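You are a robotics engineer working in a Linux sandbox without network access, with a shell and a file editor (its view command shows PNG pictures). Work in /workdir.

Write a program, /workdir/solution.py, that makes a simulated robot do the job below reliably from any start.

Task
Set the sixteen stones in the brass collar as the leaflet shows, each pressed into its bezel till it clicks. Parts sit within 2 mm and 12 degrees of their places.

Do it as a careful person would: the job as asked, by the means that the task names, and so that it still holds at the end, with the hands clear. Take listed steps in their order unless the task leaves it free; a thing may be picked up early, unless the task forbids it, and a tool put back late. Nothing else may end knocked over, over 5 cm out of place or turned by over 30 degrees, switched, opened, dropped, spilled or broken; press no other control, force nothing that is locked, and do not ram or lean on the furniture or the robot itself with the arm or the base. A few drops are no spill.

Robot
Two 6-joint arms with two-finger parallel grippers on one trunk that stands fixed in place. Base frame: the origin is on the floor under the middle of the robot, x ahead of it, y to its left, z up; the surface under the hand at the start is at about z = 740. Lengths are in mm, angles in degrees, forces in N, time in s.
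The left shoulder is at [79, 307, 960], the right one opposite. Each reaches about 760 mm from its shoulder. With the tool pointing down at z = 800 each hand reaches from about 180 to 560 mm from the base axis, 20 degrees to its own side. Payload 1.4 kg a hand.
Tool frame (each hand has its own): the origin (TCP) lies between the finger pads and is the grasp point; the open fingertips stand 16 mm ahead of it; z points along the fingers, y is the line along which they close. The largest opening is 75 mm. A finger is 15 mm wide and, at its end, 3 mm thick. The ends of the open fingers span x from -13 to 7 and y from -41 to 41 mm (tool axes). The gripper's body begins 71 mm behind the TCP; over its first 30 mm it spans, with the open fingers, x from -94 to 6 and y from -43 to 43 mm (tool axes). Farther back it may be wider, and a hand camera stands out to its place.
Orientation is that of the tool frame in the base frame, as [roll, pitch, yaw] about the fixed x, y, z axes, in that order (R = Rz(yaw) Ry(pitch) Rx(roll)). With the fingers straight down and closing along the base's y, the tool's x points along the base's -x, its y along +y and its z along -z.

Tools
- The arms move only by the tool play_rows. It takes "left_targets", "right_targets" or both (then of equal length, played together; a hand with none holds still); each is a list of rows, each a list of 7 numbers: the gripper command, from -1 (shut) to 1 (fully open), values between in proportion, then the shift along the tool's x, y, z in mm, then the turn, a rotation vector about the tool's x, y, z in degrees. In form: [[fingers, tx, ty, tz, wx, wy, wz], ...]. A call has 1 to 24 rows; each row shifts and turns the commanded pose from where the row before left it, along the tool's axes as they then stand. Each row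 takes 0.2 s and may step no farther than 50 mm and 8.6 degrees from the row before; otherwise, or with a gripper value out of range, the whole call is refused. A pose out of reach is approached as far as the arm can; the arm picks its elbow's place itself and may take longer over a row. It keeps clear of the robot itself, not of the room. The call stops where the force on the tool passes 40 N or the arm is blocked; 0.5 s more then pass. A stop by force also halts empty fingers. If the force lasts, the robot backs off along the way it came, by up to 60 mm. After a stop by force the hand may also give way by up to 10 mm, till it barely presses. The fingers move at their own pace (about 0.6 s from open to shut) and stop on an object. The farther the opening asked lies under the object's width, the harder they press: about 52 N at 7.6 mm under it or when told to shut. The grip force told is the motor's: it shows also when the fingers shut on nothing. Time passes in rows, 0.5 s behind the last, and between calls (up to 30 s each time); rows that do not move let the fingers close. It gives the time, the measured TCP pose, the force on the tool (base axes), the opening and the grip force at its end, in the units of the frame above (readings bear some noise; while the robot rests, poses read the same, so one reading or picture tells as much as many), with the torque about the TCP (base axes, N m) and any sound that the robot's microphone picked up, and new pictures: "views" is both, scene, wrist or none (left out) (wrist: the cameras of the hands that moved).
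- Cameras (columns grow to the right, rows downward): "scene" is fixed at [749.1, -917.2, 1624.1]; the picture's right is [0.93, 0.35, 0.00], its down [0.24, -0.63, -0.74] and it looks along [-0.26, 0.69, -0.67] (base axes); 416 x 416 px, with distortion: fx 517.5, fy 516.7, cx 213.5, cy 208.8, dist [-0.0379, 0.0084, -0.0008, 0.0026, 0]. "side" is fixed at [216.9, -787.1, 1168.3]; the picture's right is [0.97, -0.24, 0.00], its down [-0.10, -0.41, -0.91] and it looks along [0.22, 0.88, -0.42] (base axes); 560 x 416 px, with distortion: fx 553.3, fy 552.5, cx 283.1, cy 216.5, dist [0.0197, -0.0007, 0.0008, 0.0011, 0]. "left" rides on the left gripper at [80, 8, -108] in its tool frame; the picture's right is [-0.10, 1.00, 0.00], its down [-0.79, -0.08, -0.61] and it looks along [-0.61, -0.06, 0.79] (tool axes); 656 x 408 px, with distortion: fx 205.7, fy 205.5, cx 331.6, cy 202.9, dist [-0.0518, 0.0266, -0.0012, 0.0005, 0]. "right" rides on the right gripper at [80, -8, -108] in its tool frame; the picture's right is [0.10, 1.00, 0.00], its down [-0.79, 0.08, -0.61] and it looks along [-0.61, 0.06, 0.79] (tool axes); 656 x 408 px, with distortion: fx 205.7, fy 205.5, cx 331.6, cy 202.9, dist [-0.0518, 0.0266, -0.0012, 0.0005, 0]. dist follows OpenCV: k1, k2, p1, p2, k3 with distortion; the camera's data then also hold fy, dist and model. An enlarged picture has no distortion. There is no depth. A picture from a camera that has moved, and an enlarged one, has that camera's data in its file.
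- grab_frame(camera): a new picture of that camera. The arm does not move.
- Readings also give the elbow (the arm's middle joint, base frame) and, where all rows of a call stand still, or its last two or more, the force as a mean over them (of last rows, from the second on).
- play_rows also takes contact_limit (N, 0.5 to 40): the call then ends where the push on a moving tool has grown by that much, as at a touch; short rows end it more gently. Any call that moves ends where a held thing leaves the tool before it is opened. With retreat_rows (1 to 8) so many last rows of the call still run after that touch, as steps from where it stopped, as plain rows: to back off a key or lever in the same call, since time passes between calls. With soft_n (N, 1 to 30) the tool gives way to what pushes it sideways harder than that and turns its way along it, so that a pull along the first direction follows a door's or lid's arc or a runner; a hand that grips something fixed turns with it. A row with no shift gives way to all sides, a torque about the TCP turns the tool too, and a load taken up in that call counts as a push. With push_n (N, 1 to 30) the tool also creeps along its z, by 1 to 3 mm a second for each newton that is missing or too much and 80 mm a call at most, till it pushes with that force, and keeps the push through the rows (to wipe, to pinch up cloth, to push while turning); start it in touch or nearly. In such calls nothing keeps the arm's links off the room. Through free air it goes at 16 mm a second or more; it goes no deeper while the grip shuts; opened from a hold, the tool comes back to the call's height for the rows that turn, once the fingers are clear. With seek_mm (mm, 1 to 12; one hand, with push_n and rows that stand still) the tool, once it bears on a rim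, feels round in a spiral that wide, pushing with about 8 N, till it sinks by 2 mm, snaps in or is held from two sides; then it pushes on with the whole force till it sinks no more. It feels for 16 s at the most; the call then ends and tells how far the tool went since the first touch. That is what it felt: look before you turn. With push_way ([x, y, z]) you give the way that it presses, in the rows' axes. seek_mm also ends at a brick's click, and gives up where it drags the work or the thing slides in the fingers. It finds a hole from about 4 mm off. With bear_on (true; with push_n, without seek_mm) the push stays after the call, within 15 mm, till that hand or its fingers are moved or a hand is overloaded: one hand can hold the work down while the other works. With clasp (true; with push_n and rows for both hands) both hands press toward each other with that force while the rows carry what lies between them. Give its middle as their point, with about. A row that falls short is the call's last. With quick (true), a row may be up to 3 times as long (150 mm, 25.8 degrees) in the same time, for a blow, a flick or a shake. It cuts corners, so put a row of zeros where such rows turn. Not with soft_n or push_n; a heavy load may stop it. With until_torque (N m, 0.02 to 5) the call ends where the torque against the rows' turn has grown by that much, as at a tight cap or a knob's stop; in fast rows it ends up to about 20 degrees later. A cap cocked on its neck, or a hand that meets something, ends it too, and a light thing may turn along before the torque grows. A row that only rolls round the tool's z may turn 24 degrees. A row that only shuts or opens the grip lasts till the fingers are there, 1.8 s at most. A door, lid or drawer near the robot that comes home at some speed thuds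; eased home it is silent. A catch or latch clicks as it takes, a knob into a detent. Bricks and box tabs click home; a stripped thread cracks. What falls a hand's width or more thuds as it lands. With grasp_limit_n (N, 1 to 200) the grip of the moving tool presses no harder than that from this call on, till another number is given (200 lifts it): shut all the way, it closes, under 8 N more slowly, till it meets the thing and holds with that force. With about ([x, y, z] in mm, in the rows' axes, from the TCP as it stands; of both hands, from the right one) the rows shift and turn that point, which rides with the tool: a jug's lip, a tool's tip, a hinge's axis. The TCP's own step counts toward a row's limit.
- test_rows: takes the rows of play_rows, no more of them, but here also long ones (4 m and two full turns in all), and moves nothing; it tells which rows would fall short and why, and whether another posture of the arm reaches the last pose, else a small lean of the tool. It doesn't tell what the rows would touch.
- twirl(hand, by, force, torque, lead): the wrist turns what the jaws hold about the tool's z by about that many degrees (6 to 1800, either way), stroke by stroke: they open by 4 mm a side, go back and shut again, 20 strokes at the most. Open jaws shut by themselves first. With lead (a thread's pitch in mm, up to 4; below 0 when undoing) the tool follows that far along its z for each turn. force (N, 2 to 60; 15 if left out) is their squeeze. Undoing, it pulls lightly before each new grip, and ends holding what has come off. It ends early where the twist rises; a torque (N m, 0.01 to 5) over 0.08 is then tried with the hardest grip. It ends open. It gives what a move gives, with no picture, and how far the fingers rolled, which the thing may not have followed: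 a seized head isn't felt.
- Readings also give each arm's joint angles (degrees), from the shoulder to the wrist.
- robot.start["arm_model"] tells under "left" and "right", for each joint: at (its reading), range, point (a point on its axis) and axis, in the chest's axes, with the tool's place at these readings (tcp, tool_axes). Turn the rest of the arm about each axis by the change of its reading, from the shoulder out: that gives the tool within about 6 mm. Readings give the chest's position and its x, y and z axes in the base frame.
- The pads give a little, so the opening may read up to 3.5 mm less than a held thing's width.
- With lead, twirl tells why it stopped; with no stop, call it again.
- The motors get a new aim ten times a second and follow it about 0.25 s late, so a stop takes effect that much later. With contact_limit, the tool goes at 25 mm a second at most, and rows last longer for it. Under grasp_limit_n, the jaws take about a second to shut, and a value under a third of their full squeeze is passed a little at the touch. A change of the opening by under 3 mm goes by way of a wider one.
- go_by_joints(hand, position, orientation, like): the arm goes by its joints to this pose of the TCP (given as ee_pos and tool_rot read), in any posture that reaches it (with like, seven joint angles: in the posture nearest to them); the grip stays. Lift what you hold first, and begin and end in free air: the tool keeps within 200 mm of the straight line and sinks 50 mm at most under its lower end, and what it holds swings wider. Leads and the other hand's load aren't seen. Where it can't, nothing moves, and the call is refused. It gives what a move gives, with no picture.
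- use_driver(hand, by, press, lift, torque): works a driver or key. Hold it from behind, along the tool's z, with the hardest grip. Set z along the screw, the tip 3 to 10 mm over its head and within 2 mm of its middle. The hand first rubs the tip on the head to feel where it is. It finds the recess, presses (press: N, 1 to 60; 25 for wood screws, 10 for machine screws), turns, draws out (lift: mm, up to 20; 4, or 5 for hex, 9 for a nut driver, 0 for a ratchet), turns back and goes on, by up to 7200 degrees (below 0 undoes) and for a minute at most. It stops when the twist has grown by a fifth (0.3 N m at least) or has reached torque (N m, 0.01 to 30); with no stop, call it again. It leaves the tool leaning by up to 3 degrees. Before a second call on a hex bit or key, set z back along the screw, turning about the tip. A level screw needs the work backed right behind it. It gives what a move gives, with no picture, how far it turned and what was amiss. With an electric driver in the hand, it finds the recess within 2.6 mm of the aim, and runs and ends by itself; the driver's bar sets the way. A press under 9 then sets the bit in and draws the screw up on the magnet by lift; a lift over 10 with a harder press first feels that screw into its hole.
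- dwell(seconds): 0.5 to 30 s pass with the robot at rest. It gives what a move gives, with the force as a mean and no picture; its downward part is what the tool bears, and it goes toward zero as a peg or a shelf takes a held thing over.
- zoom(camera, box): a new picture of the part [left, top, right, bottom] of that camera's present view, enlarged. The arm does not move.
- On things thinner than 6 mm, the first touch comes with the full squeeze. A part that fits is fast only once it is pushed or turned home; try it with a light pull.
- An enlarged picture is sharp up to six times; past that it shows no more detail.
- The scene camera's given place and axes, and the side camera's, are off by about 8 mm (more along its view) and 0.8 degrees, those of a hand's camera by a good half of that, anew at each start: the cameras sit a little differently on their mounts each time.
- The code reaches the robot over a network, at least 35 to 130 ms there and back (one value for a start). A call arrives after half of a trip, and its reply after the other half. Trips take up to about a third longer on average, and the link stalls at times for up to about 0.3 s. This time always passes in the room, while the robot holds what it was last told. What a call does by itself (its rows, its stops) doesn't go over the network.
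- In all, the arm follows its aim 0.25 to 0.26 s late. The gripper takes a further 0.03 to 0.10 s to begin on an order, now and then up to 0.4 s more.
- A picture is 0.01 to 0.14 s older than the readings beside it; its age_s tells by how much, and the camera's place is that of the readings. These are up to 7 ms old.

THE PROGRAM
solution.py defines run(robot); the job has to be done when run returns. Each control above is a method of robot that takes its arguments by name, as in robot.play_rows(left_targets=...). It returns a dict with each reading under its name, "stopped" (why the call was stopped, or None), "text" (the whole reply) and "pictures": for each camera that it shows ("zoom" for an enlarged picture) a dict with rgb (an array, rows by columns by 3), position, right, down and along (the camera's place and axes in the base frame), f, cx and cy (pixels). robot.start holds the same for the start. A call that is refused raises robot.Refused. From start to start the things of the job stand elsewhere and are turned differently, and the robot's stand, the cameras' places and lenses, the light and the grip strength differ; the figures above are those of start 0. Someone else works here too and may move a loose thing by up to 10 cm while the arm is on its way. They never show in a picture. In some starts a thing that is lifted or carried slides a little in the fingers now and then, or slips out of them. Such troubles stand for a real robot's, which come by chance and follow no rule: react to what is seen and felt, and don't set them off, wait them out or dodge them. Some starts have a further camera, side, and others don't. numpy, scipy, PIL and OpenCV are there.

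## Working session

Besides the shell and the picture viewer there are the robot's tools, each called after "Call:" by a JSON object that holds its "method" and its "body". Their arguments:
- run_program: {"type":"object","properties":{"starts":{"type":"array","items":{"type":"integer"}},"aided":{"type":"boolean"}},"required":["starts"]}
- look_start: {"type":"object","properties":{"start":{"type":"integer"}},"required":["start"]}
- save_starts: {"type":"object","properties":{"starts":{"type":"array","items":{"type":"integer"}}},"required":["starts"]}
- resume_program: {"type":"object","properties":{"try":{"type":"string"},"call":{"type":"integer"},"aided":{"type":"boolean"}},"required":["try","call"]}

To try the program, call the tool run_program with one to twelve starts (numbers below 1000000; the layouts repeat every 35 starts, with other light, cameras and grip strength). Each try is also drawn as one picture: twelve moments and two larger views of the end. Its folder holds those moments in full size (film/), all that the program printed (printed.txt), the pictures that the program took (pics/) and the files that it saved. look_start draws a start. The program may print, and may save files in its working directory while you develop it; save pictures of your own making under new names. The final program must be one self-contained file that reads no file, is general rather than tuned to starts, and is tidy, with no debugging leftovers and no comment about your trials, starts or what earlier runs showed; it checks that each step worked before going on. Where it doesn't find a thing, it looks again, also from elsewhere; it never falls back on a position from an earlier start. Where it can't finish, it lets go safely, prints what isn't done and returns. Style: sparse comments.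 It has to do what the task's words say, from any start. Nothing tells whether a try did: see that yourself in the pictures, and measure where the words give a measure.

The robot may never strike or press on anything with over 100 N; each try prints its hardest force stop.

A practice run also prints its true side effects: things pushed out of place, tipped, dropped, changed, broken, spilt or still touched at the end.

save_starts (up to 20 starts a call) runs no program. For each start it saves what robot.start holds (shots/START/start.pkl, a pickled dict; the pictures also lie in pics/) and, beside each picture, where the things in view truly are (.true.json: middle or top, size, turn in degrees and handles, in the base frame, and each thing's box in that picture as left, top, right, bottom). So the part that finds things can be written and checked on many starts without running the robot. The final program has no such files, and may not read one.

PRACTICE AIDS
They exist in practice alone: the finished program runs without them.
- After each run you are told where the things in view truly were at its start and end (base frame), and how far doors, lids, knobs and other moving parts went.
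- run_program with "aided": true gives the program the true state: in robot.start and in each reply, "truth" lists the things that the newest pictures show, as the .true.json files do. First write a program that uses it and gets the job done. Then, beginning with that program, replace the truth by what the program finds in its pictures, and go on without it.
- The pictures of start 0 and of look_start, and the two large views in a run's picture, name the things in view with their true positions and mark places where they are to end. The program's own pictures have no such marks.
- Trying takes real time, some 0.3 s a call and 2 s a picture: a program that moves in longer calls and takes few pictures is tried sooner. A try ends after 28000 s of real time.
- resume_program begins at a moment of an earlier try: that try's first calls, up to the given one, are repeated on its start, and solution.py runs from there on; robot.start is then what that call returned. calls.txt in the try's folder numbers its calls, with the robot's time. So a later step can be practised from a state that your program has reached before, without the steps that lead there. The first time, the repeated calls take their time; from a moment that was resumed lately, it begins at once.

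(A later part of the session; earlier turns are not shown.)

```bash
cd /workdir && ls && wc -l src/*.py dev.py mk.sh && cat mk.sh && cat src/a_model.py
```

```text
__pycache__
callno.py
data
dev.py
devlib.py
ed.py
exp.py
mk.sh
pics
runs
sh.py
shots
solution.py
src
start0
tmp
tools_sheet.py
  227 src/a_model.py
  169 src/b_vision.py
  224 src/bb_stones.py
  218 src/c_arm.py
   97 src/d_setup.py
  158 src/e_plan.py
  325 src/f_job.py
   48 dev.py
   22 mk.sh
 1488 total
#!/bin/bash
# mk.sh fresh | arms N | job RUN K   [last bezel]
case $1 in
 fresh) I="job=Job(calibrated_arms(robot));save(job,'job_c.pkl');log('SAVE c',job.arms[1].reply['time']);job.search()"; E=${2:-16};;
 arms) I="job=Job(load_arms(robot,pickle.load(open('/workdir/data/arms$2.pkl','rb'))));job.search()"; E=${3:-16};;
 job) I="job=restore(robot,'/workdir/runs/$2/job_$3.pkl')"; E=${4:-16};;
esac
cat > solution.py <<F
import sys; sys.path.insert(0,'/workdir')
from dev import *
def run(robot):
    try:
        $I
        for i,bezel in enumerate(BEZELS[:$E]):
            if bezel in job.filled: continue
            save(job,f'job_{i}.pkl');log('SAVE',i,max(a.reply['time'] for a in job.arms))
            job.set_stone(bezel)
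        for a in job.arms: park(a)
        log('DONE',a.reply['time'])
    except Exception:
        import traceback;log(traceback.format_exc())
F
"""Sets the sixteen stones in the brass collar.

Places are given in the collar's frame: the origin is the middle of its ring on the
board, x leads away from the robot, z is up. A hand's frame has the tool's axes and its
origin between the fingertips, at their corner on the camera's side.
"""
import itertools

import cv2
import numpy as np
from scipy.optimize import approx_fprime, least_squares
from scipy.spatial.transform import Rotation
from scipy.special import softmax


# ---------------------------------------------------------------- geometry

def rot(vector):
    vector = np.array(vector, float)
    return Rotation.from_rotvec(vector.reshape(-1, 3), degrees=True).as_matrix().reshape(*vector.shape, 3)


def rot_about(axis, degrees):
    return rot(np.multiply.outer(degrees, np.eye(3)[axis]))


def rotvec(rotation):
    return Rotation.from_matrix(rotation).as_rotvec(degrees=True)


def frame(rotation=np.eye(3), position=(0, 0, 0)):
    rotation, position = np.asarray(rotation), np.asarray(position)
    pose = np.zeros(np.broadcast_shapes(rotation.shape[:-2], position.shape[:-1]) + (4, 4))
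    pose[..., :3, :3], pose[..., :3, 3], pose[..., 3, 3] = rotation, position, 1
    return pose


def raised(pose, height):
    return frame(position=(0, 0, height)) @ pose


def nudged(pose, step, pivot):
    """The pose shifted by step[:3] and turned by step[3:6] about a point."""
    turn = rot(step[3:6])
    return frame(turn, pivot + step[:3] - turn @ pivot) @ pose


def apply(pose, points):
    return points @ np.swapaxes(pose[..., :3, :3], -1, -2) + pose[..., None, :3, 3]


def circle(count):
    angles = np.arange(count) * 2 * np.pi / count
    return np.c_[np.cos(angles), np.sin(angles)]


def grid(*axes):
    return np.array(list(itertools.product(*axes)), float)


def unit(vectors):
    return vectors / np.linalg.norm(vectors, axis=-1, keepdims=True)


def pointing(heading, tilt):
    """Fingers down, camera looking along the heading, tips led forward by the tilt."""
    return rot_about(2, heading) @ rot_about(1, 180 - np.asarray(tilt))


def azimuth(vectors):
    return np.degrees(np.arctan2(vectors[..., 1], vectors[..., 0]))


def wrapped(degrees, period=360):
    return (degrees + period / 2) % period - period / 2


def tilt_of(pose):
    return np.degrees(np.arccos(np.clip(pose[..., 2, 2], -1, 1)))


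def flattened(pose):
    return frame(rot_about(2, azimuth(pose[..., :3, 0])), pose[..., :3, 3])


inv = np.linalg.inv
norm = np.linalg.norm


# ---------------------------------------------------------------- the kit

TABLE = -12.0
BOARD = np.array([[-165.0, -290.0], [95.0, 290.0]])
AREA = np.array([[-400.0, -450.0], [150.0, 450.0]])
EASEL = np.array([[100.0, -215.0], [400.0, 215.0]])
HALF_HEIGHT = 6.0
FLOOR, RIM = 1.5, 5.0
SYMMETRY = {'small': 0, 'large': 0, 'oval': 180, 'square': 90, 'teardrop': 360}
NORMALS = circle(48)


def level_at(points, margin=0.0):
    """Height of the table, or of the board, under points."""
    within = (points[..., :2] > BOARD[0] - margin) & (points[..., :2] < BOARD[1] + margin)
    return np.where(within.all(-1), 0, TABLE)


def on_collar(place):
    return norm(place[:2]) < 130 and place[0] < 10


def outline(shape, margin=0.0):
    if shape == 'oval':
        points = NORMALS * np.square([10.8, 7]) / norm(NORMALS * [10.8, 7], axis=1, keepdims=True)
    elif shape == 'square':
        points = np.sign(NORMALS @ [[1, 1e-3], [-1e-3, 1]]) * 5 + NORMALS * 2.5
    elif shape == 'teardrop':
        belly, point = NORMALS * 9.55 - [3.95, 0], np.where(NORMALS[:, 1:] > 0, [13.45, 1.5], [13.45, -1.5])
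        points = np.where(((belly - point) * NORMALS).sum(1, keepdims=True) > 0, belly, point)
    else:
        points = NORMALS * (10 if shape == 'large' else 7.5)
    return points + NORMALS * margin


def stacked(*rings):
    return np.vstack([np.c_[ring, np.full(len(ring), z)] for ring, z in rings])


def stone_body(shape):
    wall = outline(shape)
    dome = [(wall * np.cos(angle), 7.9 + 4.3 * np.sin(angle)) for angle in np.radians([0, 19, 37, 55, 75])]
    return stacked((outline(shape, -1), 0), (wall, 1.1), *dome) - [0, 0, HALF_HEIGHT]


BODY = {shape: stone_body(shape) for shape in SYMMETRY}


def on_arc(radius, degrees):
    return radius * np.array([-np.cos(np.radians(degrees)), np.sin(np.radians(degrees))])


class Bezel:
    def __init__(self, shape, colour, radius, degrees):
        self.shape, self.colour, self.place = shape, colour, on_arc(radius, degrees)
        self.name = f'{shape} {colour} stone at {degrees} degrees'
        self.seat = frame(position=[*self.place, FLOOR + HALF_HEIGHT])
        self.cup = stacked((outline(shape, 3.25) + self.place, 1), (outline(shape, 1.7) + self.place, RIM))


LEAFLET = (
    (('teardrop', 'teal', 116.5, [0]), ('large', 'red', 78, [0])),
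    (('oval', 'blue', 112.5, [18, -18]), ('small', 'white', 78, [26, -26])),
    (('large', 'teal', 112.5, [36, -36]), ('square', 'blue', 78, [52, -52])),
    (('small', 'teal', 112.5, [72, -72]), ('oval', 'orange', 112.5, [54, -54]),
     ('small', 'red', 78, [78, -78])),
)
STEPS = [[Bezel(shape, colour, radius, angle) for shape, colour, radius, angles in step for angle in angles]
         for step in LEAFLET]
BEZELS = sum(STEPS, [])
CUPS = [bezel.cup for bezel in BEZELS]
SHAPES = {bezel.colour: sorted({other.shape for other in BEZELS if other.colour == bezel.colour}) for bezel in BEZELS}
COLLAR_MIDDLE = np.array([-70.0, 0.0, 0.0])


def collar_links():
    def strip(start, end, width):
        side = unit(end - start)[::-1] * [-width / 2, width / 2]
        corners = np.array([start + side, end + side, end - side, start - side])
        return stacked((corners, 0), (corners, 1.2))

    links = [strip(on_arc(r, a), on_arc(r, a + 6), 6.4)
             for r, span in ((78, 78), (112.5, 72)) for a in range(-span, span, 6)]
    links += [strip(on_arc(60, a), on_arc(78, a), 4.4) for a in range(-78, 79, 26)]
    links += [strip(on_arc(78, a), on_arc(112.5, a), 4.4) for a in (-72, -54, 0, 54, 72)]
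    return links + [stacked((NORMALS * 62, 0), (NORMALS * 62, 4), (NORMALS * 57, 10))]


LINKS = collar_links()


# ---------------------------------------------------------------- the robot's build

TIP = np.array([7.0, 0.0, 16.0])
WRIST = np.array([44.0, 0.0, 166.0])
SHOULDER, UPPER_ARM, FOREARM, WRIST_LINK, ELBOW_SET = 20.0, 264.0, 252.2, 74.1, 13.75
# depth behind the tip, width and thickness of a finger
FINGER = np.array([[0, 12, 3], [16, 27, 7.5], [40, 50, 26], [87, 101, 26]])


def forward(angles):
    """Tool pose in the frame of the arm's foot."""
    base, shoulder, elbow, wrist, yaw, roll = np.moveaxis(angles, -1, 0)
    pitch = 180 - shoulder - elbow - wrist
    slopes = np.radians(np.stack([shoulder, shoulder + elbow - ELBOW_SET, 180 - pitch], -1))
    lengths = [UPPER_ARM, FOREARM, WRIST_LINK]
    centre = np.stack([SHOULDER + np.sin(slopes) @ lengths, 0 * base, np.cos(slopes) @ lengths], -1)
    rotation = rot_about(1, -pitch) @ rot_about(0, yaw) @ rot_about(1, 180) @ rot_about(2, roll)
    return frame(rot_about(2, base)) @ frame(rotation, centre + rotation @ WRIST)


def inverse(tool):
    """Joint angles for tool poses, and the reach that is left."""
    centre = tool[..., :3, 3] - tool[..., :3, :3] @ WRIST
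    base = np.degrees(np.arctan2(centre[..., 1], centre[..., 0]))
    axes = rot_about(2, -base) @ tool[..., :3, :3]
    pitch = np.arctan2(axes[..., 0, 2], -axes[..., 2, 2])
    yaw = np.arcsin(np.clip(axes[..., 1, 2], -1, 1))
    roll = np.arctan2(axes[..., 1, 0], axes[..., 1, 1])
    out = norm(centre[..., :2], axis=-1) - SHOULDER - WRIST_LINK * np.sin(pitch)
    up = centre[..., 2] + WRIST_LINK * np.cos(pitch)
    span = np.hypot(out, up)
    bend = np.arccos(np.clip((span ** 2 - UPPER_ARM ** 2 - FOREARM ** 2) / (2 * UPPER_ARM * FOREARM), -1, 1))
    shoulder = np.arctan2(out, up) - np.arctan2(FOREARM * np.sin(bend), UPPER_ARM + FOREARM * np.cos(bend))
    angles = np.degrees(np.stack([np.radians(base), shoulder, bend, np.pi - pitch - shoulder - bend, yaw, roll], -1))
    return angles + [0, 0, ELBOW_SET, -ELBOW_SET, 0, 0], UPPER_ARM + FOREARM - span


def finger_pieces(gap):
    return [np.array([[-x, sign * (gap / 2 + y), -depth]
                      for depth, width, thickness in FINGER[i:i + 2] for x in (0, width) for y in (0, thickness)])
            for sign in (1, -1) for i in range(len(FINGER) - 1)]


GRIPPER_BODY = grid((-110, -55, -15), (-45, -22, 0, 22, 45), (-80, -120))
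CAMERA_BOX = grid((-12, 0, 12), (-23, -8, 8, 23), (-23, -11, 0)) @ rot_about(1, -37.5).T + [73, 0, -124]
WRIST_BOX = grid((-95, -10), (-40, 40), (-205,))
OUTERMOST = np.vstack([GRIPPER_BODY[[0, 1, 8, 9, 21, 29]], CAMERA_BOX[[0, 9, 24, 26, 33, 35]], WRIST_BOX])
```

```bash
cd /workdir && cat src/f_job.py
```

```text
# ---------------------------------------------------------------- the job

CARRY = 38.0
YAW = np.array([[0, 0, 8.0]])
ANY_SHIFT = np.eye(3) * 4


class Mishap(Exception):
    """A stone isn't where, or as, it was thought to be."""


def framed(eyes, target, spots, width):
    """Which spots each camera pose shows well in a picture round the target, and how steeply."""
    local = apply(inv(eyes), np.vstack([target, spots]))
    flat = local[..., :2] / np.maximum(local[..., 2:], 1)
    middle, flat = flat[:, :1], flat[:, 1:]
    inside = (abs(flat - middle) < width / local[:, :1, 2:] * [.46, .28]) & (abs(flat) < [1.45, .9])
    past_fingers = (flat[..., 1] < -.18) | (abs(flat[..., 0]) > .25 + flat[..., 1])
    steepness = unit(eyes[:, None, :3, 3] - spots)[..., 2]
    return steepness * (inside.all(-1) & past_fingers & (steepness > .65))


def sweep(arm, spots, width):
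    """Views that together show the spots from above."""
    arm.gap = 0
    while len(spots):
        target = spots[norm(spots - spots[0], axis=1) < width / 2].mean(0)
        hands = arm.viewpoints(target, np.array([.55, .7, .9]) * width)
        shown = framed(hands @ arm.eye, target, spots, width)
        if shown.any():
            best = (shown.sum(1) + 30 * (shown[:, 0] > 0) - .1 * arm.distance(hands) + 99 * shown.any(1)).argmax()
            arm.travel(hands[best], 70, rest=2)
            yield arm.look(target, width)
            spots = spots[1:][shown[best, 1:] == 0]
        else:
            spots = spots[1:]


class Job:
    def __init__(self, arms):
        self.arms, self.busy = arms, None
        self.loose, self.filled, self.collar = [], [], np.eye(4)

    def use(self, arm):
        if self.busy not in (None, arm):
            park(self.busy)
        self.busy = arm

    def seated(self):
        return [apply(bezel.seat, BODY[bezel.shape]) for bezel in self.filled]

    def relief(self, without=None):
        return Relief([apply(self.collar, solid) for solid in CUPS + LINKS + self.seated()]
                      + [stone.solid() for stone in self.loose if stone is not without])

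    # -- finding stones

    def lacking(self, colour, shape):
        def count(things):
            return sum((thing.colour, thing.shape) == (colour, shape) for thing in things)

        return count(BEZELS) - count(self.filled) - count(self.loose)

    def wanted(self):
        return {colour for colour, shapes in SHAPES.items() for shape in shapes if self.lacking(colour, shape) > 0}

    def known(self, colour, place, within):
        places = [stone.place for stone in self.loose if stone.colour == colour]
        places += [(self.collar @ bezel.seat)[:3, 3] for bezel in self.filled if bezel.colour == colour]
        return any(norm((other - place)[:2]) < within for other in places)

    def inspect(self, arm, colour, place):
        """Looks at a place from several sides, till it is plain what lies there and how."""
        self.use(arm)
        relief, outlines, stone, blanks = self.relief(), [], None, 0
        arm.gap, hands = 0, arm.viewpoints(place, (150, 190, 250, 320))
        eyes = (hands @ arm.eye)[:, :3, 3]
        rays = unit(place - eyes)
        costs = norm(place - eyes, axis=1) / 80 + 2 * relief.screens(eyes, unit(place - [0, 0, 9] - eyes), place)
        for slope in (.65, .55, .42, .42, .7)[:len(hands)]:
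            best = (costs + 6 * np.abs(rays[:, 2] + slope) + arm.distance(hands) / 150).argmin()
            costs += 8 * np.maximum(rays @ rays[best] - .5, 0)
            arm.travel(hands[best], rest=2)
            seen = find_outline(arm.look(place, 100), colour, place, 15 if len(outlines) > 1 else 22, relief)
            blanks += seen is None
            if blanks == 2:
                break
            if seen is None:
                continue
            draw(seen[0], [], seen[1])  #D
            outlines.append(seen)
            place = meeting_point(outlines)
            if self.known(colour, place, 9):
                return None
            if len(outlines) > 1:
                stone, lead = identify(outlines, colour)
                if lead > .35:
                    break
        if stone:
            report('found', stone, arm, len(outlines), round(lead, 2))  #D
            stone.settle()
            self.loose.append(stone)
        else:  #D
            log('nothing', colour, place, len(outlines))  #D
        return stone

    def search(self, near=None):
        """Looks for the stones that are missing, first round a place, then everywhere, and ever more closely."""
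        spots = grid(np.arange(*AREA[:, 0], 20), np.arange(*AREA[:, 1], 20), [0])
        spots = spots[(level_at(spots) == 0) | (self.relief().heights(spots)[:, 0] < 0)]
        spots = spots[spots[:, 0] > self.arms[0].world[0, 3] + 130]
        rounds = [(spots, width) for width in (420, 330, 260)]
        if near is not None:
            rounds = [(spots[norm(spots - near, axis=1) < radius], width) for radius, width in ((55, 300), (135, 360))] + rounds
        for number, (spots, width) in enumerate(rounds):
            log('search', number, self.wanted(), 't', self.arms[0].reply['time'])  #D
            self.loose = [stone for stone in self.loose if self.lacking(stone.colour, stone.shape) >= 0]
            distances = np.array([norm(spots - arm.world[:3, 3], axis=1) for arm in self.arms])
            for arm, own in sorted(zip(self.arms, distances == distances.min(0)), key=lambda pair: -pair[1].sum()):
                if own.any() and self.wanted():
                    self.use(arm)
                    hints = [hint for view in sweep(arm, spots[own], width) for hint in spot_stones(view)]
                    self.follow_up(arm, [hint for hint in hints if number or self.filled or not on_collar(hint[1])],
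                                   spots[own])
            if not self.wanted():
                return

    def follow_up(self, arm, hints, spots):
        hints = [(colour, place) for colour, place in hints if norm(spots - place, axis=1).min() < 30]
        while hints := [hint for hint in hints if hint[0] in self.wanted() and not self.known(*hint, 15)]:
            colour, first = min(hints, key=lambda hint: norm(hint[1] - arm.hand()[:3, 3]) + 999 * on_collar(hint[1]))
            same = [hint[0] == colour and norm(hint[1] - first) < 12 for hint in hints]
            self.inspect(arm, colour, np.mean([hint[1] for hint in itertools.compress(hints, same)], 0))
            hints = [hint for hint, done in zip(hints, same) if not done]

    def find_again(self, arm, stone):
        self.loose.remove(stone)
        found = self.inspect(arm, stone.colour, stone.place)
        if found is None:
            self.search(stone.place)
        elif norm(found.place - stone.place) < 15:
            found.failed_grasps = stone.failed_grasps

    # -- handling them

    def take(self, plan):
        """Picks a stone up; returns its pose in the hand."""
        arm, stone, tips = plan.arm, plan.stone, np.zeros(3)
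        hover = np.ptp(stone.solid()[:, 2]) + 10
        arm.gap = plan.gap
        arm.travel(raised(stone.pose @ inv(plan.held), hover), settle=.6)
        seen = find_outline(arm.look(stone.place, 90), stone.colour, stone.place, 14, self.relief(stone))
        if seen is None:
            raise Mishap('it is gone')
        pose, (misfit,) = fit_outlines([seen], stone.shape, stone.pose, YAW, ANY_SHIFT)
        draw(seen[0], [apply(pose, BODY[stone.shape])], seen[1])  #D
        log('  hover', pose[:3, 3] - stone.place, round(azimuth(pose[:3, 0]) - azimuth(stone.pose[:3, 0]), 1), round(misfit, 3))  #D
        if misfit > .19:
            stone.failed_grasps.append(arm.hand()[:3, :3])
            raise Mishap('it lies otherwise')
        grasp = pose @ inv(plan.held)
        aim = grasp[:3, 3] + [0, 0, hover]
        arm.move(raised(grasp, hover), settle=.4)
        for _ in range(3):
            arm.steer(tips, aim, .8)
            arm.bear_down([0, 0, grasp[2, 3] - arm.hand()[2, 3]], *((1, 2, 3) if plan.touches else ()))
            error = apply(inv(frame(rot_about(2, azimuth(grasp[:3, 1]) - 90), grasp[:3, 3])), arm.hand()[:3, 3])[0]
            log('  touch', error, force(arm))  #D
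            if (np.abs(error) < (2, 2, 4)).all():
                break
            aim[:2] -= np.clip((arm.hand() - grasp)[:2, 3], -3, 3) * .7
            arm.move(raised(grasp, hover), settle=.4)
        else:
            stone.failed_grasps.append(grasp[:3, :3])
            raise Mishap('the fingers are in the way of something')
        arm.set_gap(0, 5)
        if abs(arm.opening() + 1.5 - plan.width) > 2.5 + plan.wobble:
            log('  gap', arm.opening(), plan.width)  #D
            stone.failed_grasps.append(grasp[:3, :3])
            raise Mishap('it is not between the fingers')
        hand = arm.hand()
        if plan.touches:
            lowest = apply(hand, np.vstack(finger_pieces(plan.width)))[:, 2].min()
            pose = raised(pose, lowest - apply(pose, BODY[stone.shape])[:, 2].min())
        held = inv(hand) @ pose
        held[1, 3] = plan.held[1, 3]
        view = arm.look(pose[:3, 3], 90)
        fitted, misfit = follow(view, stone, view.hand @ held, YAW, np.diag([3, 3, .1 if plan.touches else 3]))
        free = follow(view, stone, fitted, YAW, ANY_SHIFT)[0]  #D
        log('  shut', arm.opening(), round(plan.width, 1), 'moved', (fitted - view.hand @ held)[:3, 3], 'held', (inv(view.hand) @ fitted - plan.held)[:3, 3], round(misfit, 3), 'free', (free - fitted)[:3, 3])  #D
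        arm.move(raised(hand, CARRY - hand[2, 3]), pace=.6)
        return inv(view.hand) @ fitted if misfit < .19 else held

    def check_hold(self, plan):
        if plan.arm.opening() < 5:
            raise Mishap('it has slipped out')

    def let_go(self, plan):
        plan.arm.set_gap(plan.width + 9, 3)
        plan.arm.move(raised(plan.arm.hand(), 16), pace=.6)

    def put_down(self, plan, held, end):
        arm, stone = plan.arm, plan.stone
        points = np.vstack([apply(held, BODY[stone.shape]), *finger_pieces(plan.width)])
        end = raised(end, level_at(end[:3, 3]) - apply(end, points)[:, 2].min())
        arm.travel(raised(end, 12), CARRY, settle=.4)
        self.check_hold(plan)
        arm.bear_down([0, 0, end[2, 3] - arm.hand()[2, 3]], 1, 2)
        stone.pose, stone.failed_grasps = arm.hand() @ held, []
        self.let_go(plan)
        self.find_again(arm, stone)

    def sight_collar(self, view, solid):
        """The collar's pose as this view shows it, or None."""
        pose, local = view.pose, inv(self.collar)
        view.pose = local @ pose
        others = [apply(local, other) for other in [solid] + [stone.solid() for stone in self.loose if on_collar(stone.place)]]
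        found = align_to_collar(view, 6, self.seated() + others)
        collar, view.pose = pose @ inv(view.pose), pose
        return None if found is None else collar

    def line_up(self, plan, held, bezel):
        """Brings the held stone just over its bezel; returns the seat's pose, or None if that can't be done."""
        arm, stone, first = plan.arm, plan.stone, held
        arm.travel(raised(plan.end @ plan.held @ inv(held), 4), CARRY, settle=.8)
        for attempt in range(7):
            self.check_hold(plan)
            seat = self.collar @ bezel.seat
            view = arm.look(seat[:3, 3] + .15 * (COLLAR_MIDDLE - seat[:3, 3]), 190)
            pose = view.hand @ held
            ray = unit(pose[:3, 3] - view.pose[:3, 3])
            across = np.array([view.hand[:3, 1], 2 * np.cross(ray, view.hand[:3, 1])])
            pose, misfit = follow(view, stone, pose, YAW / 2, across)
            free = follow(view, stone, pose, YAW / 2, ANY_SHIFT)[0]  #D
            held = inv(view.hand) @ pose
            collar = self.sight_collar(view, apply(pose, BODY[stone.shape]))
            draw(view, [apply(collar if collar is not None else self.collar, cup) for cup in CUPS], big=True)  #D
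            log('  over', (held - first)[:3, 3], round(misfit, 3), 'free', round((free - pose)[:3, 3] @ ray, 2), getattr(view, 'quality', None))  #D
            if misfit > .19 or norm((held - first)[:3, 3]) > 1.5 or collar is None:
                return None
            seat = collar @ bezel.seat
            goal = seat[:3, 3] + [0, 0, DROP]
            error = goal - pose[:3, 3]
            twist = wrapped(azimuth(seat[:3, 0]) - azimuth(pose[:3, 0]), SYMMETRY[stone.shape] or 1e-6)
            log('    err', error, round(twist, 1), 'fix', (seat - bezel.seat)[:3, 3], rotvec(collar[:3, :3]))  #D
            if norm(error[:2]) < .4 + .08 * attempt and abs(error[2]) < 2.2 and abs(twist) < 2 + .3 * attempt:
                self.collar = flattened(collar)
                self.collar[:3, 3] += (seat - self.collar @ bezel.seat)[:3, 3]
                self.collar[2, 3] = 0
                stone.pose = pose
                report('  drop', stone, arm)  #D
                return seat
            if abs(twist) > 1.5:
                arm.move(nudged(view.hand, np.r_[error[:2], max(error[2] + 2, 0), 0, 0, twist], pose[:3, 3]), settle=.5)
            arm.steer(held[:3, 3], goal, .35)

    def press(self, arm, seat):
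        """Presses with the shut fingertips; tells whether the stone has clicked."""
        hand = arm.hand()
        tilt = np.degrees(np.arcsin(hand[2, 0])) * -1
        point = np.array([-np.interp(tilt, (-20, 0, 20, 40), (10, 6, 3, 1.5)), 0, 0])
        top = seat[:3, 3] + [0, 0, HALF_HEIGHT]
        arm.set_gap(0, 3)
        arm.move(frame(hand[:3, :3], top + [0, 0, 9] - hand[:3, :3] @ point), settle=.4)
        arm.steer(point, top + [0, 0, 9], 1)
        clicks = arm.clicks
        arm.bear_down([0, 0, -9], 2, 4, 6, 8)
        for _ in range(3):
            log('  press', apply(arm.hand(), point)[0] - top, force(arm), arm.clicks - clicks)  #D
            if arm.clicks == clicks:
                arm.bear_down([0, 0, 0], 2, 4, 6)
        arm.bear_down([0, 0, 0], -4, -8)
        arm.move(frame(hand[:3, :3], top + [0, 0, 25] - hand[:3, :3] @ point))

    # -- the order of things

    def plan(self, bezel):
        """The cheapest way to set a stone, or else to move one; tells which it is."""
        choices = []
        for stone in self.loose:
            if (stone.colour, stone.shape) == (bezel.colour, bezel.shape):
                relief = self.relief(stone)
                choices += [(arm, stone, Grasps(arm, stone, relief), relief) for arm in self.arms]
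        direct = [plan_setting(*choice, self.collar @ bezel.seat) for choice in choices]
        plans = [plan for plan in direct if plan] or [plan for choice in choices if (plan := plan_relay(*choice))]
        if not plans:
            raise Trouble(f'no hand can get at a {bezel.name}')
        return min(plans, key=lambda plan: plan.cost), any(direct)

    def carry_out(self, plan, direct, bezel):
        arm, stone = plan.arm, plan.stone
        held = self.take(plan)
        if not direct:
            return self.put_down(plan, held, plan.end)
        clicks = arm.clicks
        seat = self.line_up(plan, held, bezel)
        if seat is None:
            return self.put_down(plan, held, plan_put_down(arm, held[None], stone.shape, self.relief(stone))[1][0])
        self.let_go(plan)
        stone.pose = seat
        peek(self, arm, stone)  #D
        self.press(arm, seat)
        if arm.clicks == clicks:
            raise Mishap('it has not clicked')
        self.loose.remove(stone)
        self.filled.append(bezel)

    def set_stone(self, bezel):
        for _ in range(14):
            if not any((stone.colour, stone.shape) == (bezel.colour, bezel.shape) for stone in self.loose):
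                self.search()
            plan, direct = self.plan(bezel)
            log('PLAN', bezel.name, plan.arm.side, 'direct' if direct else 'relay', describe(plan), 't', max(arm.reply['time'] for arm in self.arms))  #D
            self.use(plan.arm)
            try:
                self.carry_out(plan, direct, bezel)
            except Mishap as mishap:
                log('MISHAP', mishap)  #D
                self.let_go(plan)
                self.find_again(plan.arm, plan.stone)
            if bezel in self.filled:
                return
        raise Trouble(f'the {bezel.name} will not go in')
```

```bash
cd /workdir && cat src/c_arm.py src/d_setup.py
```

```text
# ---------------------------------------------------------------- an arm

# joint offsets, shift and turn of the collar, shift and turn of the camera on its mount
ERROR_SIZES = np.array([1, 1, 1, 3, 3, 3, 30, 30, 3, 3, 6, 6, 6, .5, .5, .5])
SHAKE = np.array([.35, 1, -1, 1, 1, 1])
# degrees that the joints give way for a newton pressed down, by the lever in millimetres
GIVE = np.degrees(1e-3 / np.array([80, 80, 80, 16, 16, 16]))


class Arm:
    def __init__(self, robot, side, collar):
        self.robot, self.side, self.reply = robot, side, robot.start
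        self.sign = 1 if side == 'left' else -1
        self.foot = frame(position=np.array(robot.start['chest position']) + [60, 300 * self.sign, 0])
        self.aim = self.reading()
        self.gap = self.reply[side + '_finger_gap']
        self.lens = robot.start['pictures'][side]
        self.given_mount = inv(self.foot @ self.aim) @ camera_pose(self.lens)
        self.collar, self.sightings, self.clicks = collar, [], 0
        self.tip_seen = apply(inv(self.given_mount), TIP)[0]
        self.adopt(np.zeros(len(ERROR_SIZES)))

    # -- what the readings mean

    def model(self, errors):
        world = inv(self.collar @ frame(rot_about(2, errors[9]), errors[6:9])) @ self.foot
        mount = frame(position=errors[10:13]) @ self.given_mount @ frame(rot(errors[13:16]))
        return errors[:6], world, mount

    def adopt(self, errors):
        self.errors = errors
        self.offsets, self.world, self.mount = self.model(errors)
        self.tip = frame(position=apply(self.mount, self.tip_seen)[0])
        self.eye = inv(self.tip) @ self.mount

    def learn(self, view, middle):
        """Refits the joint and camera errors, given a view whose pose the collar has shown."""
        self.sightings.append((view.angles, view.pose, middle))
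        angles, poses, middles = map(np.array, zip(*self.sightings))
        weights = 200 / np.maximum(norm(poses[:, :3, 3] - middles, axis=1, keepdims=True), 200)

        def misfit(errors):
            offsets, world, mount = self.model(errors)
            wrong = world @ forward(angles + offsets) @ mount @ inv(poses)
            shifts = apply(wrong, middles[:, None])[:, 0] - middles
            return np.r_[(np.c_[shifts, 3 * rotvec(wrong[:, :3, :3])] * weights).ravel() / .7, errors / ERROR_SIZES]

        fit = least_squares(misfit, self.errors, loss='soft_l1', x_scale=ERROR_SIZES, max_nfev=20)
        self.adopt(fit.x)
        self.residual = fit.fun[:-len(ERROR_SIZES)].reshape(-1, 6) * .7 / weights / [1, 1, 1, 3, 3, 3]  #D

    def reading(self):
        angles = self.reply[self.side + '_tool_rot']
        rotation = Rotation.from_euler('xyz', angles, degrees=True).as_matrix()
        return inv(self.foot) @ frame(rotation, self.reply[self.side + '_ee_pos'])

    def hand_at(self, angles):
        return self.world @ forward(angles + self.offsets) @ self.tip

    def hand(self):
        return self.hand_at(inverse(self.reading())[0])

    def aimed_hand(self):
        return self.hand_at(inverse(self.aim)[0])

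    def joints(self, hand):
        return inverse(inv(self.world) @ hand @ inv(self.tip))[0] - self.offsets

    def room(self, hand):
        """How far poses keep ahead of the robot's own plate and trunk."""
        x, _, z = np.moveaxis(apply(self.foot @ inv(self.world) @ hand, OUTERMOST), -1, 0)
        return (x - np.interp(z, (860, 900), (172, 125))).min(-1)

    def ease(self, hand):
        """How far poses lie within the arm's limits, in degrees; below 0 they are out of reach."""
        angles, spare = inverse(inv(self.world) @ hand @ inv(self.tip))
        base, shoulder, elbow, wrist, yaw, roll = np.moveaxis(angles - self.offsets, -1, 0)
        limits = [elbow - 34, 160 - elbow, 84 - abs(wrist), 80 - abs(yaw), 113 - abs(roll), 75 - abs(base),
                  self.room(hand) / 3]
        return np.where(spare > 0, np.min(limits, 0), -99)

    def distance(self, hands):
        return np.abs(self.joints(hands) - inverse(self.aim)[0]).max(-1)

    def opening(self):
        return self.reply[self.side + '_finger_gap']

    # -- moving

    def play(self, path, rest=0, **options):
        """Runs through a list of joint angles; tells whether all of it was done."""
        grip, rows = float(np.clip(self.gap / 37.5 - 1, -1, 1)), []
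        for angles in path:
            goal = forward(angles)
            shift, turn = goal[:3, 3] - self.aim[:3, 3], rotvec(self.aim[:3, :3].T @ goal[:3, :3])
            count = int(max(norm(shift) / 49.5, norm(turn) / 8.5)) + 1
            for _ in range(count):
                step = shift @ self.aim[:3, :3] / count
                rows.append([grip, *step.tolist(), *(turn / count).tolist()])
                self.aim = self.aim @ frame(rot(turn / count), step)
        rows += [[grip] + [0.0] * 6] * rest
        for first in range(0, len(rows), 24):
            self.reply = self.robot.play_rows(**{self.side + '_targets': rows[first:first + 24]}, **options)
            self.clicks += 'snap' in self.reply['text']
            hear(self)  #D
            if self.reply['stopped'] or 'out of reach' in self.reply['text']:
                log('  stop', self.side, self.reply['stopped'], [x[55:150] for x in self.reply['text'].split('\n') if 'reach' in x])  #D
                self.aim = self.reading()
                return False
        return True

    def route(self, hands, pace=1.0):
        """Joint angles, row by row, for a smooth way from the present aim through the poses."""
        corners = [inverse(self.aim)[0]] + [self.joints(hand) for hand in hands]
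        parts, dense = np.linspace(0, 1, 41)[1:], [corners[:1]]
        for start, end in zip(corners, corners[1:]):
            poses = self.hand_at(start + np.outer(parts, end - start))
            first, last = self.hand_at(np.array([start, end]))[:, :3, 3]
            line = first + np.outer(parts, last - first)
            if norm(last - first) < 80 and np.abs(end - start).max() < 25:
                poses[:, :3, 3] = line
            poses[:, 2, 3] = np.maximum(poses[:, 2, 3], line[:, 2])
            poses[:-1, 0, 3] -= np.minimum(self.room(poses[:-1]), 0)
            dense.append(self.joints(poses))
        dense = np.vstack(dense)
        tools = forward(dense)
        steps = inv(tools[:-1]) @ tools[1:]
        cost = np.maximum(norm(steps[:, :3, 3], axis=1) / 45, norm(rotvec(steps[:, :3, :3]), axis=1) / 8)
        done = np.r_[0, np.cumsum(cost + 1e-9)]
        count = int(done[-1] * np.pi / 2 / pace + 2.5)
        marks = done[-1] * (1 - np.cos(np.pi * np.arange(1, count + 1) / count)) / 2
        return np.column_stack([np.interp(marks, done, joint) for joint in dense.T])

    def move(self, *hands, pace=1.0, rest=1, settle=0.0):
        """With settle, a fading shake of that many degrees frees the joints from their friction."""
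        path = list(self.route(hands, pace))
        if settle:
            count = 6 + int(10 * settle)
            path += [path[-1] + SHAKE * settle * (1 - i / count) * (-1) ** i for i in range(count + 1)]
        done = self.play(path, 0 if settle else rest)
        if settle or norm(self.reading()[:3, 3] - self.aim[:3, 3]) > 9:
            self.aim = self.reading()
        return done

    def travel(self, goal, level=45.0, **options):
        """Up, across and down, with the fingertips at least that high on the way."""
        for ahead in (0, 30):
            here = frame(position=(ahead, 0, ahead / 4)) @ self.aimed_hand()
            ways = [raised(pose, level - pose[2, 3]) for pose in (here, goal) if pose[2, 3] < level - 1]
            if self.move(*[here][:ahead], *ways, goal, **options) or self.distance(goal) < 6:
                return

    def set_gap(self, gap, rest=2, **options):
        self.gap = gap
        return self.play([], rest, **options)

    def levers(self, point):
        """How a point that rides with the hand moves for a degree of each joint."""
        angles = inverse(self.reading())[0] + np.vstack([np.zeros(6), np.eye(6) * .01])
        places = apply(self.hand_at(angles), point)[:, 0]
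        return (places[1:] - places[0]).T / .01

    def steer(self, point, goal, tolerance):
        """Brings a point of the hand to a goal, mostly by the wrist, whose joints stick least."""
        for _ in range(10):
            error = goal - apply(self.hand(), point)[0]
            if norm(error[:2]) < tolerance and abs(error[2]) < 1.8:
                return
            error[2] -= np.clip(error[2], -.8, .8)
            levers = self.levers(point) * [.15, .5, .1, 1, 1, 0]
            step = levers.T @ np.linalg.solve(levers @ levers.T + np.eye(3) * .05, .7 * error)
            self.play([inverse(self.aim)[0] + step * [.15, .5, .1, 1, 1, 0]])
        log('   steer left', error)  #D

    def bear_down(self, shift, *forces):
        """Shifts the aim, then lays it so far below that the tips press with those forces, one after the other."""
        path = list(self.route([frame(position=shift) @ self.aimed_hand()]))
        give = -np.degrees(self.levers(np.zeros(3))[2]) * GIVE
        return self.play(path + [path[-1] + give * force for force in forces])

    # -- seeing

    def look(self, target, width):
        """A picture about that many millimetres wide round a point."""
        local = apply(inv(self.hand() @ self.eye), np.asarray(target, float))[0]
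        picture = enlarge(self.robot, self.side, self.lens, local, width)
        angles = inverse(inv(self.foot) @ camera_pose(picture) @ inv(self.given_mount))[0]
        hand = self.hand_at(angles)
        view = View(picture, hand @ self.eye,
                    [apply(hand, piece) for piece in finger_pieces(self.opening()) + [GRIPPER_BODY]])
        view.angles, view.hand = angles, hand
        return view

    def viewpoints(self, target, distances):
        """Hand poses in reach that show a point clear of the fingers."""
        bearing = azimuth(target - self.world[:3, 3])
        options = grid(np.arange(-100, 101, 20) + bearing, range(-30, 46, 15), (-.6, 0, .6), (.15, .4), distances)
        heading, tilt, aside, ahead, distance = options.T
        rotations = pointing(heading, tilt)
        spot = self.eye[:3, 3] + unit(np.c_[-ahead, aside, np.ones_like(ahead)]) * distance[:, None]
        hands = frame(rotations, target - np.einsum('nij,nj->ni', rotations, spot))
        points = apply(hands, np.vstack(finger_pieces(75) + [GRIPPER_BODY, CAMERA_BOX]))
        clear = (points[..., 2].min(1) > 44) & (points[..., 0].max(1) < 70)
        own = (hands[:, 0, 3] - self.world[0, 3] > 170) & (self.sign * (hands[:, 1, 3] - self.world[1, 3]) > -420)
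        return hands[clear & own & (self.ease(hands) > 3)]


def enlarge(robot, camera, lens, local, width):
    """Zooms in on a point that is given in the camera's frame."""
    size = np.array(lens['rgb'].shape[1::-1])
    box = size * np.clip(width * lens['f'] / local[2] / size[0], 1 / 6, 1)
    centre = local[:2] / local[2] * lens['f'] + [lens['cx'], lens['cy']]
    corner = np.clip(centre - box / 2, 0, size - box)
    reply = robot.zoom(camera=camera, box=[int(v) for v in (*corner, *(corner + box))])
    note(reply)  #D
    return reply['pictures']['zoom']


# ---------------------------------------------------------------- getting one's bearings

class Trouble(Exception):
    pass


def beside(arm, ahead, outward, height, heading=0.0, tilt=0.0):
    """A hand pose given from the arm's foot, mirrored for the right arm."""
    pose = frame(pointing(heading * arm.sign, tilt), [ahead, outward * arm.sign, 0])
    pose = arm.world @ pose
    pose[2, 3] = height
    return pose


def park(arm):
    arm.travel(beside(arm, 190, 170, 120, 40), 70)


def calibrate_tips(arm):
    """Finds the fingertips in the camera's frame; two openings give their distance."""
    eye, local = arm.eye[:3, 3], apply(inv(arm.eye), np.array([-2.0, 0, -1]))[0]
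    for aside in (100, 30, 170, -40, 230, 65, 135, 0):
        arm.travel(frame(pointing(0, 0), [-300, aside * arm.sign, 45]), 70)
        ends, gaps = [], []
        for gap in (68, 10):
            arm.set_gap(gap, 5)
            ends.append(finger_ends(View(enlarge(arm.robot, arm.side, arm.lens, local, 115), arm.eye)))
            gaps.append(arm.opening())
        if any(end is None for end in ends):
            log('tips none')  #D
            continue
        (wide, narrow), middles = np.diff(ends, axis=1)[:, 0], np.mean(ends, 1)
        scale = (gaps[0] - gaps[1]) / (wide[1] - narrow[1])
        log('tips', arm.side, middles.ravel(), scale, wide, narrow * scale - [0, gaps[1], 0])  #D
        if abs(scale - 1) < .3 and norm(middles[0] - middles[1]) < 1 and abs(wide[2]) < 3.5:
            arm.tip_seen = apply(inv(arm.eye), eye + (middles.mean(0) - eye) * scale)[0]
            return arm.adopt(arm.errors)
    raise Trouble(f'the {arm.side} fingertips are not to be made out')


def sight_collar(arm, slack):
    view = arm.look(COLLAR_MIDDLE, 300)
    before = view.pose  #D
    middle = align_to_collar(view, slack, least=150)
    if middle is not None:
        arm.learn(view, middle)
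        log(' sight', view.angles, view.quality, apply(view.pose @ inv(before), middle)[0] - middle) if 0 else 0  #D
    else:  #D
        log(' sight failed', view.angles, getattr(view, 'quality', None))  #D
    return middle is not None


def locate_collar(arm, guess, spread):
    for ahead, outward, heading in ((300, -170, -15), (380, -280, 0), (380, -40, -30), (300, -330, 20)):
        arm.collar = guess
        arm.adopt(arm.errors)
        arm.travel(beside(arm, ahead, outward, 230, heading, 35), rest=2)
        score, pose = find_collar(arm.look(COLLAR_MIDDLE, 350 + 2 * spread), np.eye(4), spread, range(-24, 25, 4))
        log('collar', score, (arm.collar @ pose)[:3, 3], rotvec(pose[:3, :3]))  #D
        arm.collar = guess @ pose
        arm.adopt(arm.errors)
        if score > .4 and sight_collar(arm, 25):
            return
    raise Trouble('the collar is not to be found')


def calibrate_joints(arm):
    """Looks at the collar from postures that differ as much as can be."""
    hands = arm.viewpoints(COLLAR_MIDDLE, (210, 260, 320, 380))
    postures = arm.joints(hands) * [2, 2, 2, 1.5, 2, 1]
    chosen = [0]
    for _ in range(11):
        chosen.append(norm(postures[:, None] - postures[chosen[1:] or chosen], axis=2).min(1).argmax())
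    chosen = chosen[1:]
    while chosen:
        nearest = chosen[arm.distance(hands[chosen]).argmin()]
        chosen.remove(nearest)
        arm.travel(hands[nearest], 70, rest=2)
        sight_collar(arm, 30 if len(arm.sightings) < 5 else 12)
    log('errors', arm.errors, 'rms', np.sqrt((arm.residual ** 2).mean(0)), 'tip', arm.tip[:3, 3] - TIP, 't', arm.reply['time'])  #D
    if len(arm.sightings) < 6:
        raise Trouble(f'the {arm.side} hand sees too little of the collar')


def calibrated_arms(robot):
    guess, spread = frame(position=[630, 0, 752]), 220
    arms = [Arm(robot, side, guess) for side in ('left', 'right')]
    park(arms[1])
    for arm in arms:
        locate_collar(arm, guess, spread)
        calibrate_tips(arm)
        calibrate_joints(arm)
        park(arm)
        guess, spread = arm.foot @ inv(arm.world), 50
    return arms
```

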